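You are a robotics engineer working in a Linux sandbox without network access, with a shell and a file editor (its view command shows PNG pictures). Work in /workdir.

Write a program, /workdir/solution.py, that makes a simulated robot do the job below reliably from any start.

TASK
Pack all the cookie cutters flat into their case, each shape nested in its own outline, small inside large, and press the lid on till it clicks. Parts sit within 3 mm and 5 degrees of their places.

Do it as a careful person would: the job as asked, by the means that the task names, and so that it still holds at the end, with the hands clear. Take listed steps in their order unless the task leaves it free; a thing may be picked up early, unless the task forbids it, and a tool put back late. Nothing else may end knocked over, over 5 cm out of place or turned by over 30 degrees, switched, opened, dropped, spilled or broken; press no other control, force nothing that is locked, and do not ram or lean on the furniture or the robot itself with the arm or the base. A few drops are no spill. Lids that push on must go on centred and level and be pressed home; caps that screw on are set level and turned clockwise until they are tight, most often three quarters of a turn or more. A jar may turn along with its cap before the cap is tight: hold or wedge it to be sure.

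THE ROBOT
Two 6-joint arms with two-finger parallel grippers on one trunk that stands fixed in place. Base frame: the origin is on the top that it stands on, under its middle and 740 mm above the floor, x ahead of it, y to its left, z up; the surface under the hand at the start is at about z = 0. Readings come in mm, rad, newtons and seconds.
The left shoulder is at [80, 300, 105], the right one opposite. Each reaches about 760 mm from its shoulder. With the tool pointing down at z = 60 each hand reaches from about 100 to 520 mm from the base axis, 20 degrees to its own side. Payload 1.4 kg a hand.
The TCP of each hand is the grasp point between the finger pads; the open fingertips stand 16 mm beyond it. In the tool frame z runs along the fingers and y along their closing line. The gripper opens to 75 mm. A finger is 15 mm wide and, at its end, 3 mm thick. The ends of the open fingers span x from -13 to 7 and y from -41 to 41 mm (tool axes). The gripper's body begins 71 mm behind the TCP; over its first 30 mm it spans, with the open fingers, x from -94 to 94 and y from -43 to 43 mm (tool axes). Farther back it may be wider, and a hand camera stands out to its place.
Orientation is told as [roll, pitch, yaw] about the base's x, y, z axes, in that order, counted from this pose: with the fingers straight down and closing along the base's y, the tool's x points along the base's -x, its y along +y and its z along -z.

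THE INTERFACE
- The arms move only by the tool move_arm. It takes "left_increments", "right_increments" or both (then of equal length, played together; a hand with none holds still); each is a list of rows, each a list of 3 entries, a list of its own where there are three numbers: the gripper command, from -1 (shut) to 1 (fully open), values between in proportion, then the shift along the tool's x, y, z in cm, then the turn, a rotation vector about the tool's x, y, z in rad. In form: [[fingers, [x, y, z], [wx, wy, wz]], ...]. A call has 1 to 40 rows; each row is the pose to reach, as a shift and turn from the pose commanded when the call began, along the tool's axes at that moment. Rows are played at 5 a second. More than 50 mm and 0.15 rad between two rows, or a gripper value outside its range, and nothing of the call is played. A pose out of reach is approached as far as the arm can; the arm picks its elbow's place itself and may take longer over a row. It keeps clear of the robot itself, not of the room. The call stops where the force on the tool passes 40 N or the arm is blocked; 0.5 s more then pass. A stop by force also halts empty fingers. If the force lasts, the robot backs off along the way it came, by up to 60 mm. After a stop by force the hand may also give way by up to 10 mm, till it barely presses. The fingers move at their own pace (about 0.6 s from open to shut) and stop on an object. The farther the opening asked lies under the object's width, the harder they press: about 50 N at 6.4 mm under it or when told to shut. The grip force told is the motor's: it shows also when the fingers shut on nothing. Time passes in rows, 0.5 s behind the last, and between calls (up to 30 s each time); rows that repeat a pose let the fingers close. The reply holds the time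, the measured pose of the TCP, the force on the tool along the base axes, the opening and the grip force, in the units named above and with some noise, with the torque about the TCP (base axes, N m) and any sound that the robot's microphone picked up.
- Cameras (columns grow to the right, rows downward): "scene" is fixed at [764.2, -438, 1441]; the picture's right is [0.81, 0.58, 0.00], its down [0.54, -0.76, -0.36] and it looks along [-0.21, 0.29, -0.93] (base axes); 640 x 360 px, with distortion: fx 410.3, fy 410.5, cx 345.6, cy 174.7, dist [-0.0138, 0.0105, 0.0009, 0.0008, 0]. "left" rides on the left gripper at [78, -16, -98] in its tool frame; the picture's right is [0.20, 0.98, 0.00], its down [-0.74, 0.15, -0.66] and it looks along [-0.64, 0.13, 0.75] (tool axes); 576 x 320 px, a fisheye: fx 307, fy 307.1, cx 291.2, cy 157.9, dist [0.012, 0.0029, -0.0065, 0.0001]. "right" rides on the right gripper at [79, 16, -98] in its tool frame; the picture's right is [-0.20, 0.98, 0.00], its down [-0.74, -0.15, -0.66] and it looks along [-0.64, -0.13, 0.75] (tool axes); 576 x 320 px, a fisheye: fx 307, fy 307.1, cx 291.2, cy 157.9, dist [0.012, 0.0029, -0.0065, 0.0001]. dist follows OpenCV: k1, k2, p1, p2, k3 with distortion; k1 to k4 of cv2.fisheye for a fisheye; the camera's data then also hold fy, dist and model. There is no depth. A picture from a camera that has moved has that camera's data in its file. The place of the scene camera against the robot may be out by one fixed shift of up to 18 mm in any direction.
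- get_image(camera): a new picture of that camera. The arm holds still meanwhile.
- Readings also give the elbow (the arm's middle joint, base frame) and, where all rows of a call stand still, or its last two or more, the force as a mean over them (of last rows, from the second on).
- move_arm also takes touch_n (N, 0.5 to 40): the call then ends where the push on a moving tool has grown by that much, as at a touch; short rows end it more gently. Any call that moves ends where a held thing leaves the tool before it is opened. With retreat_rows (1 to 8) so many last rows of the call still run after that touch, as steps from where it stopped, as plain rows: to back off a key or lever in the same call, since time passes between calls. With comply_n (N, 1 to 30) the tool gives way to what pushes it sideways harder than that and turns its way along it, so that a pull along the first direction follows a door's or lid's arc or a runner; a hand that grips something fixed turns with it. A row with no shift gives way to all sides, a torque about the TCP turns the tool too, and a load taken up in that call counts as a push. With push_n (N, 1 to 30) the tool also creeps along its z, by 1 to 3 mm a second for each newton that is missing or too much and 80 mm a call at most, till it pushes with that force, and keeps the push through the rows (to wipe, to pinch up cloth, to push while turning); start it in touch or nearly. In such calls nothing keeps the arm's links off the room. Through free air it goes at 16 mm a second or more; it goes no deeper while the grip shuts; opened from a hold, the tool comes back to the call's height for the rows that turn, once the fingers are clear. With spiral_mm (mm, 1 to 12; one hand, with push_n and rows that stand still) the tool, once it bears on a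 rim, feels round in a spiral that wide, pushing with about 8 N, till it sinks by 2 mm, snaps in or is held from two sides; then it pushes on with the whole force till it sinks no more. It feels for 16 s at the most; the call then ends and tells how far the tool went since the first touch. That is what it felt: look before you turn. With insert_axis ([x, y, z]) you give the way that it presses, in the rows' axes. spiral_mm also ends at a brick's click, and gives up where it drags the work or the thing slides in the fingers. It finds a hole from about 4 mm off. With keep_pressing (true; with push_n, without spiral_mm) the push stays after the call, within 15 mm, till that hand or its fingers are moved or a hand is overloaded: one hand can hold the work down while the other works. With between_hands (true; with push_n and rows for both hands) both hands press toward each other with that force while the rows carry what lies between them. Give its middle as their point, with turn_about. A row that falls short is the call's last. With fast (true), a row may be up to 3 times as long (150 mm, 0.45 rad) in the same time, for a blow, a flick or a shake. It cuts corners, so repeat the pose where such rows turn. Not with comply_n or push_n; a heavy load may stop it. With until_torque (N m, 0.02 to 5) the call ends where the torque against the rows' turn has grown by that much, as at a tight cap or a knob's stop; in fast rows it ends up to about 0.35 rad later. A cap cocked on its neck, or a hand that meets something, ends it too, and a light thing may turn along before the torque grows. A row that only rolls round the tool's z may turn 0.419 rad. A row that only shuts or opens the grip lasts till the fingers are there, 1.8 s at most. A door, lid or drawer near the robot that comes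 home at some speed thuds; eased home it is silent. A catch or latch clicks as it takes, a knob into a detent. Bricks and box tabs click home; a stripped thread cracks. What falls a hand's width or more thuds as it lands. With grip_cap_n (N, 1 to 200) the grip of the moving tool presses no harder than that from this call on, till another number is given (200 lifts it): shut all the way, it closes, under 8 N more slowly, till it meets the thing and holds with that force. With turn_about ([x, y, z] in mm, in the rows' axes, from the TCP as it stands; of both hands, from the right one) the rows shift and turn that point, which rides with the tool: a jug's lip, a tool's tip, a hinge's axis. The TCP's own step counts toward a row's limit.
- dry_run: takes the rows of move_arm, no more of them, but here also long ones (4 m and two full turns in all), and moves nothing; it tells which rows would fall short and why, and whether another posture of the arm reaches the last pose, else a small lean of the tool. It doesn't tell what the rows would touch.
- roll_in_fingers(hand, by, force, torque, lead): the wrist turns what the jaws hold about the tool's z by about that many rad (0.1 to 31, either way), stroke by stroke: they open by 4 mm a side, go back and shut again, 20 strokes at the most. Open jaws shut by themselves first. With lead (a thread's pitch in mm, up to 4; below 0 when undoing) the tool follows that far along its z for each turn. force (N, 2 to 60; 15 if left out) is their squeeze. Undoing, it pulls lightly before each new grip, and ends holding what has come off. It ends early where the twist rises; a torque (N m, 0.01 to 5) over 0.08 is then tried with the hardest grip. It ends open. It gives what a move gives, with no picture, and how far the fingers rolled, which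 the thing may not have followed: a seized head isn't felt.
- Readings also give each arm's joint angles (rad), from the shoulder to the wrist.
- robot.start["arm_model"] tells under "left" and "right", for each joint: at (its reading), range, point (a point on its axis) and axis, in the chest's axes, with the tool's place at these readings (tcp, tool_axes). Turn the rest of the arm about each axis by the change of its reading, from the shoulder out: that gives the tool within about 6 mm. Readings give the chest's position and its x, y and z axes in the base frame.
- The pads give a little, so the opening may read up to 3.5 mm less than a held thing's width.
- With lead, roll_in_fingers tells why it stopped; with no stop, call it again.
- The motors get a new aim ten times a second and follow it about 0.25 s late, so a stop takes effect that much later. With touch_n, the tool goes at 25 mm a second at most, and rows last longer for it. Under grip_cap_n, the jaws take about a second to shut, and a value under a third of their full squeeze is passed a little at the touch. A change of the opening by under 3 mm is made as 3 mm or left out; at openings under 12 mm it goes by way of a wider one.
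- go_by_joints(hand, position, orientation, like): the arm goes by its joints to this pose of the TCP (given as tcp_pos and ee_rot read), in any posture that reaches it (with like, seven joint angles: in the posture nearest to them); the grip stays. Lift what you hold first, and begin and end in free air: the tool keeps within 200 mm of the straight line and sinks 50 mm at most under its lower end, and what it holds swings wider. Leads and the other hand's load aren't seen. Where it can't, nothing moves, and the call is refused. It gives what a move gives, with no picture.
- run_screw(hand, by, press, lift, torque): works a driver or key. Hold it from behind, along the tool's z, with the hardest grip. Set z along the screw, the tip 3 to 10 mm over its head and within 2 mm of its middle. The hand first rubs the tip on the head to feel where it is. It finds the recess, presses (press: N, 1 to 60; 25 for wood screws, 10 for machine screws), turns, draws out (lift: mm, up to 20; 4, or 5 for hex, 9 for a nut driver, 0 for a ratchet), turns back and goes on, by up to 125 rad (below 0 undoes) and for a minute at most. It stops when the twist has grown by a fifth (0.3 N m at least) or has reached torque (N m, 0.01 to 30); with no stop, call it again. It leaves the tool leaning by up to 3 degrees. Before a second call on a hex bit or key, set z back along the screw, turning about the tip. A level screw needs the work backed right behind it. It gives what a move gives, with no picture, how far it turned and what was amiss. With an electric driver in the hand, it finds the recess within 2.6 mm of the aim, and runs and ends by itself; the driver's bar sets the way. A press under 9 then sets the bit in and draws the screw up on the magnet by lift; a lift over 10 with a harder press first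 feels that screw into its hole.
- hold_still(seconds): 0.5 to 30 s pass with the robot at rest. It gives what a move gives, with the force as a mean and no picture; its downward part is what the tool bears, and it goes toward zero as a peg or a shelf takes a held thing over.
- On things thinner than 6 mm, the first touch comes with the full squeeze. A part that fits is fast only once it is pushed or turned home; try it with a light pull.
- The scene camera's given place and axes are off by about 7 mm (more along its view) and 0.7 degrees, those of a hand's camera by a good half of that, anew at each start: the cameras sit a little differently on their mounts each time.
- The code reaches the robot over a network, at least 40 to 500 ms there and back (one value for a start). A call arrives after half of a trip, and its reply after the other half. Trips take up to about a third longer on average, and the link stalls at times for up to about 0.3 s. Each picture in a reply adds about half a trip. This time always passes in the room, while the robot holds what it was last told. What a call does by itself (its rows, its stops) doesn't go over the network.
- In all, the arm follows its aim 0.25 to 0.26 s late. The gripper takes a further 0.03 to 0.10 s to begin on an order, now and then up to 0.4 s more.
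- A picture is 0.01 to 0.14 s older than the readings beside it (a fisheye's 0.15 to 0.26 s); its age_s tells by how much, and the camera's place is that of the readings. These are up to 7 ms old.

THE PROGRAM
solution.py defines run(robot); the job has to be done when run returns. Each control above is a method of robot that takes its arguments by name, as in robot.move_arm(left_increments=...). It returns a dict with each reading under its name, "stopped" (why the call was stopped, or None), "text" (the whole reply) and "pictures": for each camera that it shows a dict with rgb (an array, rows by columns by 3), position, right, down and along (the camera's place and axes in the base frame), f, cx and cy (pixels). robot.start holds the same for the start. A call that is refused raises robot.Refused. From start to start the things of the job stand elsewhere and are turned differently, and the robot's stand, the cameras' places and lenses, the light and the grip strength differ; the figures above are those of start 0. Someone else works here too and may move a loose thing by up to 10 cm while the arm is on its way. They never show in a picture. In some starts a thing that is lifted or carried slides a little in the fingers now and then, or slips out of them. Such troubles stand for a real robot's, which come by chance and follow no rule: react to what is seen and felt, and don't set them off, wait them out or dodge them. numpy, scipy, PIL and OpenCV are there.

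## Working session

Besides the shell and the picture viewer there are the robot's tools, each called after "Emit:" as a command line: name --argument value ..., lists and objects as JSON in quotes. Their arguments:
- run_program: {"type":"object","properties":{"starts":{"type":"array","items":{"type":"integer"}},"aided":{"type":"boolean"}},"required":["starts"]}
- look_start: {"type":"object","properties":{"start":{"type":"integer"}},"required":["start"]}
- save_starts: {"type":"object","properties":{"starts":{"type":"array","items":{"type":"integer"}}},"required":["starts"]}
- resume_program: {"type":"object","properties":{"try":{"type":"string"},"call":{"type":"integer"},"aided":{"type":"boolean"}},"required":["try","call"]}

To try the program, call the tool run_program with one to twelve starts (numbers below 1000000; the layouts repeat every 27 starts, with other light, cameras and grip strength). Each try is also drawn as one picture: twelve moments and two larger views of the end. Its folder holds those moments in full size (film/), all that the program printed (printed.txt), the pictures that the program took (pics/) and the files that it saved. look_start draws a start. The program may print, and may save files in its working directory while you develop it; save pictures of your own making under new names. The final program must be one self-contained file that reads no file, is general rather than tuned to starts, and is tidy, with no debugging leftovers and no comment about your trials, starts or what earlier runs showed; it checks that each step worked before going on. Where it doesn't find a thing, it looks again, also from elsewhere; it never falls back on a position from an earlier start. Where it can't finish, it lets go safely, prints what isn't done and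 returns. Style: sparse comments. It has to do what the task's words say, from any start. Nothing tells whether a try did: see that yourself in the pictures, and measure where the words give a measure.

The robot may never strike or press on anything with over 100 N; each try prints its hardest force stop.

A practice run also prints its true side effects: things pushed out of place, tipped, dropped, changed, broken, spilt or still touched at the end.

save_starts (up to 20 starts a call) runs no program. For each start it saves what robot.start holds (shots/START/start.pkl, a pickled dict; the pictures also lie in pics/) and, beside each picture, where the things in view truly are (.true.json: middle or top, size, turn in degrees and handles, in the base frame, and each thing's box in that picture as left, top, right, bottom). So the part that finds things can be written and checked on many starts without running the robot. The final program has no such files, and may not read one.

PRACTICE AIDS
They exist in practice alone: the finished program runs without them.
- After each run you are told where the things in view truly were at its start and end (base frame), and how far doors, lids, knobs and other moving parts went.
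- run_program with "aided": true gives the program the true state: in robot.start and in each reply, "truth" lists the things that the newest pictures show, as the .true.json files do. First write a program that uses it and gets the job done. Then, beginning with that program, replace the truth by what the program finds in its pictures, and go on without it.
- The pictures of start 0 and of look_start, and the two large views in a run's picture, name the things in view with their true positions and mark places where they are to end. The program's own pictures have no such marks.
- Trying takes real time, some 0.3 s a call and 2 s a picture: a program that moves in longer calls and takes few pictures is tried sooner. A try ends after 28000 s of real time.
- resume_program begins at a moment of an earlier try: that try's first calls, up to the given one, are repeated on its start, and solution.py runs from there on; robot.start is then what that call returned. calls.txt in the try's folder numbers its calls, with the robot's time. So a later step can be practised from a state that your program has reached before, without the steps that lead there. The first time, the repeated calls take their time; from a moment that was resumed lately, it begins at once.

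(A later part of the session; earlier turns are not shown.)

```bash
cd /workdir; n=$(grep -n "seeing and handling" solution.py | cut -d: -f1); sed -n "$((n+520)),\$p" solution.py | head -c 29500
```

```text
            self.held = None
        if self.plan is not None:
            self.arm.follow(self.plan.climb(self.arm.q), step=18)


class Packer(Worker):
    """Packs the cutters from the smallest on, each larger one lowered over those in its pocket."""

    def __init__(self, robot):
        super().__init__(robot)
        self.redone = dict.fromkeys(POCKETS, 0)

    def fit_packed(self, view, case, cutter, spread, reaches=(6, 4, 3, 2, 2), shift=np.eye(4)):
        others = [(c.body, case @ c.place) for c in self.table.nests[cutter.shape] if c is not cutter]
        others += self.load_in_view() + [(case_body(), case)]
        return view.fit(cutter.body, case @ cutter.place @ shift, spread, reaches, others)

    def seek_packed(self, view, case, cutter):
        """Fits a cutter that lies flat in its pocket, but may have been pushed."""
        spread = (3, 3, .3, .008, .008, .08)
        fit = self.fit_packed(view, case, cutter, spread)
        shifts = [flat(*xy) for xy in np.r_[circle(4, 6), circle(8, 10)]] + [flat(0, 0, .2), flat(0, 0, -.2)]
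        if not fit.good(.72):
            fit = best_fit([fit] + [self.fit_packed(view, case, cutter, spread, shift=T) for T in shifts], 20)
        return fit

    def see_inner(self, view, case, cutter):
        """Measures a packed cutter that the held one partly hides, the more so the lower it is."""
        high = (inv(case) @ self.sight)[2, 3] > CASE_FLOOR + HEIGHT + 9
        fit = self.seek_packed(view, case, cutter) if high else self.fit_packed(view, case, cutter, (2, 2, .3, .008, .008, .05))
        steady = self.fit_packed(view, case, cutter, (.1, .1, .1, .002, .002, .002), (2, 2))
        if fit.good(min(max(steady.share + .17, .5), .75), 20):
            cutter.place = levelled(inv(case) @ fit.place, CASE_FLOOR)
        elif high and not steady.good(.3, 10):
            raise Trouble(f'the {cutter} does not show in its pocket')

    def see_pocket(self, seat, over_nest):
        """Where the held cutter has to go: on its seat, or else round the one that stands there."""
        view, cutter, before = self.look(), self.held, self.table.case
        case = self.see_case(view)
        self.see_held(view, case)
        if case is None or gap(before, self.table.case)[0] > 20:
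            raise Trouble('the case is not where it was')
        if over_nest:
            inner = self.table.nests[cutter.shape][-1]
            self.see_inner(view, case, inner)
            turn = wrap(yaw_of(inner.place) - yaw_of(seat), 2 * PI / SYMMETRY[cutter.shape])
            seat = flat(*inner.place[:2, 3], yaw_of(seat) + turn, CASE_FLOOR)
        goal = self.arm.camera() @ case @ seat
        if cutter.shape == 'round':
            goal = goal @ flat(0, 0, yaw_of(inv(goal) @ self.arm.tool() @ self.grasp))
        return goal

    def line_up(self, seat, over_nest, height):
        """Holds the cutter a little above a height, such that the shoulder lowers it onto its goal there."""
        arm, cutter = self.arm, self.held
        lean = np.interp(self.plan.polar(arm.tool()[:2, 3])[1], (170, 300), (.02, .035))
        tolerance = np.array([.55, .55, 2.2, lean, lean, 1 if cutter.shape == 'round' else .022])
        threaded = bool(self.table.nests[cutter.shape]) and not over_nest
        for attempt in range(9):
            goal = raised(self.see_pocket(seat, over_nest), height)
            rise, *turn = arm.miss(self.grasp, goal)[2:5]
            cocked = threaded and norm(turn) > .09
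            stop = arm.swung(goal, max(rise + 1, 4.5) if cocked else np.clip(rise, 4.5, 6))
            miss = arm.miss(self.grasp, stop)
            if norm(miss / tolerance / [1, 1, 1.5, 2, 2, 1]) < 1.15 + .15 * attempt and not cocked:
                return goal
            if self.plan.rate(goal @ inv(self.grasp), arm.width, [cutter.shape], 0) == np.inf:
                raise Trouble(f'the {cutter} sits too badly in the fingers')
            if rise < 2.5:
                arm.sink(self.grasp, stop)
            if attempt % 3 == 2:
                arm.anchor()
            if not threaded and (norm(miss[:2]) > 5 or miss[2] > 8 or norm(miss[3:]) > .08):
                self.move([arm.angles(raised(stop, 4) @ inv(self.grasp))], step=8)
            arm.trim(self.grasp, stop, tolerance, 4 + int(max(miss[2], 0) / 6))
        raise Trouble(f'the {cutter} could not be lined up')

    def pass_rim(self, seat, over_nest, rim):
        """Lowers the held cutter past a rim of that height."""
        arm = self.arm
        for _ in range(4):
            goal = self.line_up(seat, over_nest, rim - 1)
            arm.sink(self.grasp, raised(goal, -min(5.5, rim - 1.5)))
            miss = arm.miss(self.grasp, self.see_pocket(seat, over_nest))
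            if miss[2] + 20 * norm(miss[3:5]) < max(rim - 2, 4) and norm(miss[:2]) < 2.5:
                return
            aside = arm.miss(self.grasp, goal)
            if norm(aside[:2]) > 2 and self.table.nests[self.held.shape]:  # it would hook the inner one on its way up
                arm.trim(self.grasp, raised(goal, aside[2] + 1), np.array([1, 1, 2, .05, .05, 1]), 2)
            arm.sink(self.grasp, raised(goal, 5))
            if over_nest and miss[2] < rim + 2:
                self.move([arm.angles(raised(goal, 25) @ inv(self.grasp))], step=8)
        raise Trouble(f'the {self.held} does not go in')

    def centre_nest(self, seat, rim):
        """Steers the held cutter past its seat, so that its wall pushes a stray one inside it to the middle."""
        cutter = self.held
        inner = max(self.table.nests[cutter.shape], key=lambda c: norm((c.place - seat)[:2, 3]))
        off = (inner.place - seat)[:2, 3]
        if norm(off) > 1.7:
            play = (NEST_STEP - WALL) * (inner.level - cutter.level)
            self.line_up(flat(*-unit(off) * (play - .7)) @ seat, False, rim - 1)
            inner.place = flat(*-off + .7 * unit(off)) @ inner.place

    def settle(self, seat):
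        """Takes the held cutter down to the floor of its pocket."""
        arm, nest = self.arm, self.table.nests[self.held.shape]
        rim = CASE_RIDGE - CASE_FLOOR if self.held.level == 0 else 2.5
        if nest:
            self.pass_rim(seat, True, HEIGHT)
        try:
            if nest:  # pushed high up, the inner ones would tip and jam
                arm.sink(self.grasp, raised(self.table.case @ seat, rim + 4), plumb=True)
                self.centre_nest(seat, rim)
            self.pass_rim(seat, False, rim)
        except Trouble:
            miss = arm.miss(self.grasp, self.table.case @ seat)
            if arm.width < self.held_width - 12 or norm(miss[:2]) > (6 if nest else 3) or miss[2] > (18 if nest else 12):
                raise
            arm.sink(self.grasp, self.table.case @ seat, plumb=True)

    def insert(self):
        """Sets the held cutter into its pocket. False if this grip does not allow it."""
        arm, plan, table, cutter = self.arm, self.plan, self.table, self.held
        if arm is not self.main or not table.due(cutter) or tilt_of(self.grasp @ DOWN) > .63 or arm.width < 15:
            return False
        seats = [table.seat(cutter.shape, k) for k in range(SYMMETRY[cutter.shape])]
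        costs = [plan.rate_fine(table.case @ seat @ inv(self.grasp), arm.width + 14, [cutter.shape]) for seat in seats]
        for seat in (seats[k] for k in np.argsort(costs)[:8] if costs[k] < np.inf):
            goal = arm.angles(table.case @ seat @ inv(self.grasp))
            path = self.way_to(plan.lifted(goal, HEIGHT + 15), [goal])
            if path:
                break
            plan.shunned.append(self.goal)
        else:
            return False
        self.travel(path)
        self.settle(seat)
        cutter.place = levelled(inv(table.case) @ arm.tool() @ self.grasp, CASE_FLOOR)
        table.nests[cutter.shape].append(cutter)
        self.let_go()
        self.check_nest(cutter.shape, at_hand=True)
        return True

    def off_seat(self, cutter):
        """A packed cutter's distance from its seat in mm, and its turn or lean in degrees."""
        off = inv(self.table.seat(cutter.shape)) @ cutter.place
        turn = wrap(yaw_of(off), 2 * PI / SYMMETRY[cutter.shape]) * (cutter.shape != 'round')
        return norm(off[:3, 3]), np.degrees(max(abs(turn), tilt_of(off), abs(off[2, 3]) / 30))

    def measure_nest(self, view, case, nest):
        """How far each cutter of a nest is off its seat; nan for those that do not show."""
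        outer, off = nest[-1], np.full((len(nest), 2), np.nan)
        lying, free = self.seek_packed(view, case, outer), self.fit_packed(view, case, outer, (4, 4, 4, .1, .1, .1))
        if lying.good(max(.62, free.share - .12)):
            outer.place = levelled(inv(case) @ lying.place, CASE_FLOOR)
            off[-1] = self.off_seat(outer)
        elif free.good(.75):
            outer.place = inv(case) @ free.place
            off[-1] = self.off_seat(outer)
        for k, cutter in reversed(list(enumerate(nest[:-1]))):
            fit = self.fit_packed(view, case, cutter, (1.5, 1.5, .3, .008, .008, .03), (4, 3, 2, 2))
            if fit.good(.6, 20):
                cutter.place = levelled(inv(case) @ fit.place, CASE_FLOOR)
                off[k] = self.off_seat(cutter)
        return off

    def check_nest(self, shape, at_hand=False):
        """Looks at a nest, from more sides if in doubt, and marks a cutter that has to be set in anew."""
        table, nest, sights = self.table, self.table.nests[shape], []
        limit = np.minimum(np.array([2.15, 3.8]) * (1 + .1 * self.redone[shape]), (2.9, 4.8))
        if nest[-1].level > 0:  # the next larger cutter will centre this nest
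            limit[0] = 4.5
        for attempt in range(-at_hand, 4):
            target = apply(table.case @ table.seat(shape), HEIGHT * UP)
            view = self.go_and_look(target, attempt) if attempt >= 0 else self.look()
            case = self.see_case(view)
            if case is None:
                self.find_case()
                continue
            off = self.measure_nest(view, case, nest)
            if np.isfinite(off[-1]).all():
                sights.append(off)
                bad = np.ma.median(np.ma.masked_invalid(sights), axis=0).filled(0) > limit
                unseen = nest[-1].level == 0 and np.isnan(sights).all(0).any()
                if len(sights) == 3 or not (bad.any() or unseen):
                    break
        if sights and not bad.any():
            return
        self.redone[shape] += 1
        if not sights:
            cutter = table.unpack(shape)
            trouble, cutter.shape = Trouble(f'the {cutter} does not show in its pocket'), None
            raise trouble
        nest[np.argmax(bad[:, 1]) if bad[:, 1].any() else -1].faulty = True
        raise Trouble(f'the {nest[np.argmax(bad.any(1))]} is not on its seat')

    def find_cutter(self, spot):
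        """Looks for the cutter that the table has at a spot. None if there is none."""
        near = spot.place[:2, 3]
        for attempt in range(3):
            view = self.go_and_look(np.r_[near, HEIGHT / 2], attempt + self.setbacks)
            cutter = self.spot_cutter(view, spot.level, near, 40 + 40 * attempt)
            if cutter:
                self.table.remove(spot)
                return cutter
        self.table.remove(spot)
        self.table.empty_spots.append(spot)
        self.survey()
        return None

    def search(self, level):
        """Looks all over the table for a cutter, first where the scene picture does not show it bare."""
        table = self.table
        unknown = cv2.blur(np.float32(table.top.top & ~table.top.bare), (61, 61))
        targets = [xy for xy in GRID[::58, ::58].reshape(-1, 2)
                   if table.overhang[cell(xy)] < 30 and self.plan.polar(xy)[1] < 780 and xy[0] > 0]
        for xy in [table.case[:2, 3]] + sorted(targets, key=lambda xy: -unknown[cell(xy)]):
            view = self.go_and_look(np.r_[xy, HEIGHT / 2], len(self.plan.shunned), heights=(150, 200))
            self.spot_cutter(view, level, xy, 130)
            self.survey()
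            spots = [c for c in table.loose if c.level == level]
            if spots:
                return spots
        table.empty_spots.clear()
        raise Trouble(f'a {SIZES[level]} cutter was not found')

    def take(self, spot):
        """Picks a cutter up, across it or else by a wall. False if there is no way to it."""
        cutter, plan = spot if spot.shape else self.find_cutter(spot), self.plan
        if cutter is None:
            return False
        # From above, one on its side shows too few edges for a closer look; the wide open fingers need none.
        if cutter.on_side and self.pick(cutter, lambda: plan.straddles(cutter), lambda cutter: None):
            return True
        return (self.pick(cutter, lambda: plan.picks(cutter, cutter.place), self.see_again)
                or self.pick(cutter, lambda: plan.pinches(cutter), self.see_again))

    def fetch(self, spot):
        """Takes a cutter or one that is in its way, with the other arm if need be."""
        cutter = spot if spot.shape else self.find_cutter(spot)
        if cutter is None:
            return
        near = [c for c in self.table.loose if gap(c.place, cutter.place)[0] < c.radius + cutter.radius + 25]
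        near.sort(key=lambda c: c.level)
        around = [c for c in near if c.level < cutter.level and norm((c.place - cutter.place)[:2, 3]) < 15]
        if any(self.take(c) for c in dict.fromkeys(around + [cutter] + near) if c in self.table.loose):
            return
        if self.nearer_to_idle(cutter):
            self.change_arms()
            if self.take(cutter):
                return
        if self.setbacks and not self.table.covers(cutter.place[:2, 3]) and self.shove(cutter):
            return
        trouble, cutter.shape = Trouble(f'there is no clear way to the {cutter}'), None
        raise trouble

    def next_cutter(self):
        """The cutter to take next: one that lies amiss in the case, else one of the smallest. None if all are in."""
        table = self.table
        strays = [c for c in table.loose if table.covers(c.place[:2, 3]) and table.missing(c.level)]
        if strays:
            return max(strays, key=lambda c: c.place[2, 3])
        for shape, nest in table.nests.items():
            if any(cutter.faulty for cutter in nest):
                return table.unpack(shape)
        for level in (3, 2, 1, 0):
            if table.missing(level):
                spots = [c for c in table.loose if c.level == level] or self.search(level)
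                return min(spots, key=lambda c: abs(self.plan.polar(c.place[:2, 3])[1] - 330) - 1000 * bool(c.shape))
        return None

    def stow(self):
        """Packs the held cutter, or else stands it aside for a better grip."""
        cutter, plan = self.held, self.plan
        self.attempts += 1
        if self.attempts > 1:
            self.find_case()
        if self.attempts > 2 or not self.insert():
            self.set_aside(lambda place: any(grip.cost < 50 for grip in plan.picks(cutter, place)))
            if self.attempts > 1 and self.table.nests[cutter.shape]:
                self.check_nest(cutter.shape)
        self.survey()

    def pack_next(self):
        """Packs one more cutter. True once all are in and have been looked over."""
        if self.held is None:
            if self.arm is not self.main:
                self.change_arms()
            cutter = self.next_cutter()
            if cutter is None:
                for shape in POCKETS:
                    self.check_nest(shape)
                return True
            self.fetch(cutter)
        if self.held is not None:
            self.stow()
        return False

    def pack(self):
        if not any(self.persist(self.pack_next, 14) for _ in range(60)):
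            raise Trouble('the cutters did not all go in')


class Closer(Packer):
    """Fetches the lid and presses it on."""

    def __init__(self, robot):
        super().__init__(robot)
        self.clicked = False

    def see_lid(self, lid, view=None, wide=False):
        view, back = view or self.look(), inv(self.arm.camera())
        start, others = back @ lid.place, [(case_body(), back @ self.table.case)] if lid.place[2, 3] < 8 else []
        fit = view.fit(lid.body, start, (15, 15, 4, .03, .03, .1), ROUGH, others)
        for height, lean in ((0, .08), (17, .2), (CASE_RIM, .2)):
            if fit.good(.7, 50) and not (wide and height == 0):
                break
            starts = [view.slide(lid.body, back @ levelled(lid.place, height) @ flat(0, 0, turn), 60)
                      for turn in np.arange(-5, 6) * .14]
            fit = max([view.fit(lid.body, T, (25, 25, 15, lean, lean, .1), ROUGH, others * (height == 0)) for T in starts] + [fit],
                      key=lambda f: f.count)
        if not fit.good(.55, 50):
            self.table.trust['lid'] = .35
            raise Trouble('the lid is not where it was')
        place = self.arm.camera() @ fit.place
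        if tilt_of(place) < .08 and (place[2, 3] < 10 or gap(place, self.table.case)[0] > 200):
            self.arm.learn('thing', fit, wide)
            place = self.arm.camera() @ fit.place
            place = levelled(place, np.clip(place[2, 3], -3, 3))
        self.table.add(lid, place)

    def find_lid(self):
        table = self.table
        for attempt in range(4):
            if table.lid is not None:
                lid = Lid(table.lid)
                try:
                    self.see_lid(lid, self.go_and_look(apply(lid.place, LID_TOP * UP), attempt, heights=(110, 150, 200)), True)
                    return lid
                except Trouble as trouble:
                    print(f'Looking again: {trouble}.')
            self.stand_back(attempt)
        raise Trouble('the lid was not found')

    def drag(self, lid, firm):
        """Pinches a far lid's knob, takes up some of its weight and slides it nearer. False if this arm cannot."""
        arm, plan = self.arm, self.plan
        grip = self.reach(lid, lambda: (g for g in plan.knob_pinches(lid.place, firm)[:8] if plan.lane(lid.place, g)), self.see_lid)
        if grip is None:
            return False
        lane = plan.lane(lid.place, grip)
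        if lane:
            self.shut(lid, grip, 20.)
            rolls = 22 < grip.width < 30  # such a grip tips the lid up by itself
            start, rises = arm.tool(), np.interp(range(len(lane)), (4, len(lane) - 1), (0, 0) if rolls else (11, 4))
            if arm.follow([plan.lifted(arm.q, rises[0])], step=8, free=False) and arm.width > 8:
                arm.follow([arm.angles(raised(T, rise) @ start) for T, rise in zip(lane, rises)], step=16, free=False)
                self.table.lid = levelled(arm.tool() @ grip.shut)
        self.back_off(grip)
        self.climb()
        return True

    def push(self, lid):
        """Pushes a far lid from the side with the shut fingers. False if that gains nothing."""
        arm = self.arm
        for poses, place in itertools.islice(self.plan.lid_pushes(levelled(lid.place)), 6):
            stroke, tip = [arm.angles(T) for T in poses], pose(apply(poses[0], 16 * UP))
            path = self.way_to(self.plan.lifted(stroke[0], 30), stroke)
            if path:
                arm.opening = 0
                self.travel(path)
                self.move([self.plan.lifted(stroke[0], rise) for rise in (20, 10, 0)], step=12, free=False)
                arm.sink(inv(poses[0]) @ tip, tip)
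                self.table.lid = place
                self.move(stroke[1:], step=8, free=False)
                self.move([arm.angles(arm.tool() @ pose((-8, 0, 0)))], step=8, free=False)
                self.climb()
                return True
        return False

    def take_lid(self):
        """Picks the lid up, after bringing it nearer if it is far. False if this arm gets no further."""
        for attempt in range(14):
            lid = self.find_lid()
            if self.pick(lid, lambda: self.plan.knob_grips(lid.place), self.see_lid):
                return True
            if not (attempt % 4 == 3 and self.push(lid) or self.drag(lid, firm=True) or attempt < 4 and self.push(lid)
                    or not self.nearer_to_idle(lid) and self.drag(lid, firm=False)):
                return False
        raise Trouble('the lid could not be brought near')

    def fetch_lid(self):
        """Ends with the lid in a grip that suits the case."""
        for regrips in range(6):
            if self.held is not None:
                suits = tilt_of(self.grasp @ DOWN) < .38 and self.plan.lid_seats(inv(self.grasp)).min() < np.inf
                if self.arm is self.main and self.attempts < 3 and (suits or regrips > 3):
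                    return
                self.set_aside(lambda place: any(grip.cost < 50 for grip in self.plan.knob_grips(place)))
            if self.arm is not self.main:
                self.change_arms()
            if not self.take_lid() and self.nearer_to_idle(Lid(self.table.lid)):
                self.change_arms()
                self.take_lid()
            if self.held is None:
                raise Trouble('the lid is out of reach')
        raise Trouble('the lid could not be gripped well')

    def sight_case(self, seat):
        """The held lid hides the case, so this looks at it from either side."""
        arm, plan = self.arm, self.plan
        arm.loosen()
        over, seen = raised(seat, 16) @ inv(self.grasp), 0
        for side in (1, -1):
            shifts = [np.r_[distance * unit_at(side * angle), 0] for distance in (190, 160, 220) for angle in (1.4, 1.1, 1.7, .7)]
            poses = [pose(levelled(over @ DOWN)[:3, :3] @ (shift * [-1, 1, 1])) @ over for shift in shifts]
            if self.go_to_first([T for T in poses if plan.rate(T, arm.width) < 4]):
                view = self.look()
                self.see_held(view)
                seen += self.see_case(view, wide=True) is not None
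        if not seen:
            raise Trouble('the case is not where it was')

    def seat_lid(self, attempt):
        """Hooks a lowered corner of the lid over the case, draws it against the walls and levels the lid."""
        arm, plan, table = self.arm, self.plan, self.table
        turns = [flat(0, 0, k * PI / 2, CASE_RIM) for k in range(4)]
        margins = np.array([arm.margin(table.case @ T @ inv(self.grasp)) for T in turns])
        turn = turns[np.argmin(np.minimum(plan.lid_seats(inv(self.grasp)), 99 - margins))]
        self.sight_case(table.case @ turn)
        seat = table.case @ turn
        ways = [np.r_[unit_at(PI / 4 + corner * PI / 2), 0] for corner in attempt + np.arange(4)]
        way = max(ways, key=lambda way: min(plan.clearance(arm.angles(seat @ pose(12 * way) @ inv(self.grasp))), 15))

        def lid_at(out, height, lean):
            return seat @ pose(out * way + height * UP, lean * np.cross(UP, way))

        if not self.go_to_first([lid_at(9, 20, .06) @ inv(self.grasp)]):
            raise Trouble('there is no clear way to the case')
        self.see_held(self.look())
        self.move([arm.angles(lid_at(9, 6, .06) @ inv(self.grasp))], step=8)
        arm.heard, tolerance = '', np.array([1.2, 1.2, 1, .012, .012, .006])
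        for goal in (lid_at(9, 1.5, .06), lid_at(2, 1.5, .06)):
            arm.trim(self.grasp, goal, tolerance)
        for goal in (lid_at(-4, 1, .06), lid_at(-4, -3, .03), lid_at(-2, -8, 0)):
            self.move([arm.angles(goal @ inv(self.grasp))], step=4, free=False)
        return seat

    def press_lid(self, seat):
        """Settles the lid with a wiggle, then presses harder and harder till it clicks."""
        arm = self.arm

        def press(q, force, step):
            order = arm.pressed(q, force)
            arm.play(arm.spaced([arm.aim, order], step, False) + [order])
            self.clicked = 'snap' in arm.heard or 'click' in arm.heard

        rest = arm.angles(raised(seat, -8) @ inv(self.grasp))
        for turn in (0, .03, -.03, 0):
            press(rest + [0, 0, 0, 0, 0, turn], 5, 6)
        seated, rest = arm.miss(self.grasp, seat)[2] < -6.5, arm.q
        for force in (14, 20, 26, 32, 38, 46, 56):
            if seated and not self.clicked and arm.width > 20:
                press(rest, force, 9)
        arm.play(arm.spaced([arm.aim, arm.q], 14, False))
        if not self.clicked:
            raise Trouble('the lid did not click' if seated else 'the lid did not settle on the case')

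    def close(self):
        if not self.clicked:
            self.fetch_lid()
            self.attempts += 1
            self.press_lid(self.seat_lid(len(self.plan.shunned)))
        if self.held is not None:
            self.let_go(50)
        self.climb()
        lid = Lid(raised(self.table.case, CASE_RIM - 11))
        self.see_lid(lid, self.go_and_look(apply(lid.place, LID_TOP * UP), len(self.plan.shunned), heights=(150, 200)))
        if gap(lid.place, self.table.case)[0] > 45 or tilt_of(lid.place) > .06:
            raise Trouble('the lid does not lie level on the case')


def run(robot):
    job = Closer(robot)
    try:
        job.persist(job.prepare, 3)
        job.pack()
        job.persist(job.close, 12)
        print('The cutters are packed and the lid has clicked shut.')
    except Trouble as trouble:
        job.let_go_safely()
        left = [f'{SIZES[level]} {shape}' for level in range(4) for shape in job.table.missing(level)]
        print(f'Not done, as {trouble}. Not packed: {", ".join(left) or "none"}.',
              'The lid has clicked.' if job.clicked else 'The lid is not on.')
```

```bash
cd /workdir; awk 'length>120 && !/#D$/ {print FILENAME":"FNR":"$0}' src/[0-9]*.py; cat dev/strip.py
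```

```text
src/50_arm.py:280:            return twist(inv(fit.place) @ inv(self.tool(self.q, state) @ self.mount(state)) @ self.place_of(slot, state))
src/50_arm.py:321:        """The change of the joints that lowers pose T by the shoulder. Near the arm's foot the wrist keeps the way plumb."""
src/60_table.py:37:    return tuple(np.moveaxis(np.clip((xy - GRID[0, 0]) / CELL + .5, 0, np.array(GRID.shape[:2]) - 1).astype(int), -1, 0))
src/60_table.py:87:        """Level and place of each ring outside the covered area. A white one shows as a pale rim about a shaded inside."""
src/62_plan.py:120:        self.in_reach = np.min([norm(GRID - arm.chain.base[:2]) for arm in arms], 0) < np.where(GRID[..., 0] > -90, 850, 0)
src/62_plan.py:161:                    setattr(self, name, flat(*place[:2, 3], yaw_of(known) + wrap(yaw_of(place) - yaw_of(known), PI / 2)))
src/62_plan.py:228:            room = np.min([room, np.maximum(np.abs(out + 1.5) - 1.5, z - CASE_RIM), np.maximum(out, z - CASE_RIDGE + 2)], 0)
src/62_plan.py:388:                found.append(((distance / 150) ** 2 + 2 * max(np.arccos(-ray[2]) - .5, 0) + .4 * abs(roll) + .7 * abs(tilt), T))
src/62_plan.py:423:                cost = self.rate(place @ T, opening, skip) + thick / 2 - (place @ T)[2, 3] / 10 + 2 * (more_upright + abs(tilt))
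src/62_plan.py:459:            room = np.min([self.table.room(lane, [cutter, 'table']), self.foot_room(lane), self.tall_room(lane)], 0) - cutter.radius
src/62_plan.py:514:        for turn, radius, (a, b) in itertools.product(np.arange(-15, 16) * .06, np.arange(reach - 30, 450, -25), ((1, 2), (2, 1))):
src/62_plan.py:515:            places = [flat(*base + (reach + s ** a * (radius - reach)) * unit_at(swing + s ** b * turn), yaw_of(place) + s ** b * turn)
src/62_plan.py:526:        """Poses of the tool that push a far lid by a side, toward this arm or into the other's reach; the best first."""
src/70_hand.py:46:            self.arm, self.idle = sorted((self.arm, self.idle), key=lambda arm: norm(arm.chain.base - table.case[:3, 3]))
src/70_hand.py:180:        """The best fit and the shape of a cutter of that size that lies on the table or, with a foot over 0, on a thing."""
src/70_hand.py:184:        packed = [apply(table.case, c.place[:3, 3])[:2] for nest in table.nests.values() for c in nest if c.level == level]
src/70_hand.py:192:            fits = [(view.fit(cutter_body(shape, level), inv(camera) @ T, spread, others=others), shape) for shape, T in starts]
src/70_hand.py:200:            fit, shape = best([(shape, T @ tilt) for shape, T in guesses[:3] for tilt in tilts], (10, 10, 10, .2, .2, .2))
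src/70_hand.py:334:        """Slides the lower fingertip over the table up to the wall: the shoulder bears down while the wrist leans out."""
src/70_hand.py:347:                    order = arm.motor + arm.friction(arm.drag, BY_SHOULDER, arm.q) + arm.shoulder_turn(foot, miss[2] + 6)
src/70_hand.py:357:        """Goes along the fingers to a little past the goal, in steps that each make up for the miss of the one before."""
src/70_hand.py:445:        return xy, 40 / room + 8 * ring_mean(~table.bare, 0, radius + 12)[cell(xy)] + np.abs(norm(xy - base) - 380) / 100
src/75_pack.py:25:        fit = self.seek_packed(view, case, cutter) if high else self.fit_packed(view, case, cutter, (2, 2, .3, .008, .008, .05))
src/75_pack.py:120:            if arm.width < self.held_width - 12 or norm(miss[:2]) > (6 if nest else 3) or miss[2] > (18 if nest else 12):
src/80_lid.py:17:            fit = max([view.fit(lid.body, T, (25, 25, 15, lean, lean, .1), ROUGH, others * (height == 0)) for T in starts] + [fit],
src/80_lid.py:36:                    self.see_lid(lid, self.go_and_look(apply(lid.place, LID_TOP * UP), attempt, heights=(110, 150, 200)), True)
src/80_lid.py:46:        grip = self.reach(lid, lambda: (g for g in plan.knob_pinches(lid.place, firm)[:8] if plan.lane(lid.place, g)), self.see_lid)
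src/80_lid.py:116:            shifts = [np.r_[distance * unit_at(side * angle), 0] for distance in (190, 160, 220) for angle in (1.4, 1.1, 1.7, .7)]
"""strip.py: builds the final solution.py from src, without the dev lines"""
import glob,re,ast,py_compile
parts=[]
for f in sorted(glob.glob('/workdir/src/[0-9]*.py')):
    if '15_log' in f: continue
    t=''.join(l for l in open(f) if not l.rstrip().endswith('#D')).strip('\n')
    parts.append(t)
s='\n\n\n'.join(parts)+'\n'
s=re.sub(r'\n{4,}','\n\n\n',s)
assert not re.search(r'(?<![.\w])log\(',s)
open('/workdir/solution.py','w').write(s); py_compile.compile('/workdir/solution.py',doraise=True)
L=s.splitlines(); print(len(L),'lines; >120:',sum(len(l)>120 for l in L),'longest',max(map(len,L)))
# unused names
tree=ast.parse(s)
loads={n.id for n in ast.walk(tree) if isinstance(n,ast.Name) and isinstance(n.ctx,ast.Load)}|{n.attr for n in ast.walk(tree) if isinstance(n,ast.Attribute) and isinstance(n.ctx,ast.Load)}
for n in ast.walk(tree):
    if isinstance(n,(ast.FunctionDef,ast.ClassDef)) and n.name not in loads and not n.name.startswith('__') and n.name!='run': print('unused def',n.name)
    if isinstance(n,ast.Attribute) and isinstance(n.ctx,ast.Store) and n.attr not in loads: print('unused attr',n.attr,n.lineno)
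    if isinstance(n,ast.FunctionDef):
        st={m.id for m in ast.walk(n) if isinstance(m,ast.Name) and isinstance(m.ctx,ast.Store)}|{a.arg for a in n.args.args}
        ld={m.id for m in ast.walk(n) if isinstance(m,ast.Name) and isinstance(m.ctx,ast.Load)}
        u=st-ld-{'_','self'}
        if u: print('unused local',n.name,u)
for n in tree.body:
    if isinstance(n,ast.Assign):
        for m in ast.walk(n.targets[0]):
            if isinstance(m,ast.Name) and m.id not in loads: print('unused const',m.id)
```

```bash
cd /workdir; sed -n 116,124p src/62_plan.py; echo ...; sed -n 152,164p src/62_plan.py; echo ...; sed -n 418,426p src/62_plan.py; echo ...; sed -n 452,462p src/62_plan.py; echo ...; sed -n 508,528p src/62_plan.py; sed -n 86,88p src/60_table.py
```

```text
    def __init__(self, arms):
        self.case = self.lid = self.top = self.overhang = None
        self.loose, self.nests = [], {shape: [] for shape in POCKETS}
        self.shifts, self.trust, self.empty_spots = [], {'case': .35, 'lid': .35}, []
        self.in_reach = np.min([norm(GRID - arm.chain.base[:2]) for arm in arms], 0) < np.where(GRID[..., 0] > -90, 850, 0)
        self.bare, self.open_air = np.zeros((2, *GRID.shape[:2]), bool)
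        for arm in arms:
            self.open_air[cell(apply(arm.tool(), hand_points(arm.side, 75)[:, :3])[:, :2])] = True
            self.open_air[cell(arm.chain.base[:2] + square(45))] = True
...
        self.overhang = outside * np.where(top.shown, 1, .6)
        for name, (place, share) in (('lid', top.lid), ('case', top.case)):
            known = getattr(self, name)
            if share > self.trust[name]:
                self.trust[name] = min(share, .68)
                if known is None:
                    setattr(self, name, place)
                elif norm((place - known)[:2, 3]) > 35:
                    log('scene moves', name, share, place[:2, 3], known[:2, 3])  #D
                    setattr(self, name, flat(*place[:2, 3], yaw_of(known) + wrap(yaw_of(place) - yaw_of(known), PI / 2)))
        if self.shifts:
            self.bare = np.where(top.hidden, self.bare, top.bare)
            self.list_cutters(top.cutters(self.covers(GRID, 12) | ~self.in_reach))
...
        for (wall, thick), side in itertools.product(bites(cutter.shape, cutter.level), (-1, 1)):
            for more_upright, tilt in itertools.product(np.arange(0, min(lean, .9) + .15, .3), (0, .3, .5, .7, -.3)):
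                turn, opening = more_upright * unit(np.cross(UP, (place @ wall)[2, :3])), 14 + 14 * more_upright
                T, shut = (wall @ pose((thick / 2, 0, GRIP_HEIGHT + 2), w) @ hand_pose(0, 0, 0, side * PI / 2, tilt)
                           for w in (turn, turn * [1, 0, 0]))
                cost = self.rate(place @ T, opening, skip) + thick / 2 - (place @ T)[2, 3] / 10 + 2 * (more_upright + abs(tilt))
                found.append(Grip(cost, inv(T), thick, opening, inv(shut)))
            if abs(wrap(yaw_of(place @ wall) - swing)) > .9 or lean > .3:
                continue
...

    def shoves(self, cutter):
        """Pushes toward a freer spot, told like grips: the cutter's old place as the tool has it before and after."""
        at, found = apply(cutter.place, HEIGHT / 2 * UP)[:2], []
        for heading in np.arange(16) * PI / 8:
            way = unit_at(heading)
            lane = np.c_[at + np.outer(np.linspace(0, 60, 5), way), np.zeros(5)]
            room = np.min([self.table.room(lane, [cutter, 'table']), self.foot_room(lane), self.tall_room(lane)], 0) - cutter.radius
            if room[1:].min() < min(room[0], 5) or room[-1] < 15 or self.overhang(lane + 60 * np.r_[way, 0]) > 0:
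                continue
            for yaw, tilt, flip in itertools.product(np.arange(8) * PI / 4, (.1, .4, .7), (0, PI)):
...
        clear = room > min(first - 2, 14) and self.overhang(np.vstack(swept)) < self.overhang(swept[0]) + 5
        return max(room, 5) * clear

    def lane(self, place, grip):
        """Shifts that slide the pinched lid nearer, if possible straight in at first; or None."""
        base, (swing, reach), found = self.arm.chain.base[:2], self.polar(place[:2, 3]), []
        for turn, radius, (a, b) in itertools.product(np.arange(-15, 16) * .06, np.arange(reach - 30, 450, -25), ((1, 2), (2, 1))):
            places = [flat(*base + (reach + s ** a * (radius - reach)) * unit_at(swing + s ** b * turn), yaw_of(place) + s ** b * turn)
                      for s in np.linspace(0, 1, 15)]
            room = self.slide_room(places)
            if room:
                found.append((60 / room + abs(turn) + 2 * a + max(radius, 490) / 25 + 3 * (radius > 630), places[1:]))
        for _, places in sorted(found, key=lambda f: f[0]):
            if all(self.rate(raised(T, 3) @ inv(grip.shut), grip.width, ['lid'], 0) < np.inf for T in places):
                return [T @ inv(place) for T in places]
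        return None

    def lid_pushes(self, place):
        """Poses of the tool that push a far lid by a side, toward this arm or into the other's reach; the best first."""
        def distance(place):
            return min(self.polar(place[:2, 3])[1], max(norm(place[:2, 3] - self.idle.chain.base[:2]), 735) + 10)
    def cutters(self, covered):
        """Level and place of each ring outside the covered area. A white one shows as a pale rim about a shaded inside."""
        for (place, share), half in ((self.lid, LID_HALF), (self.case, CASE_HALF)):
```

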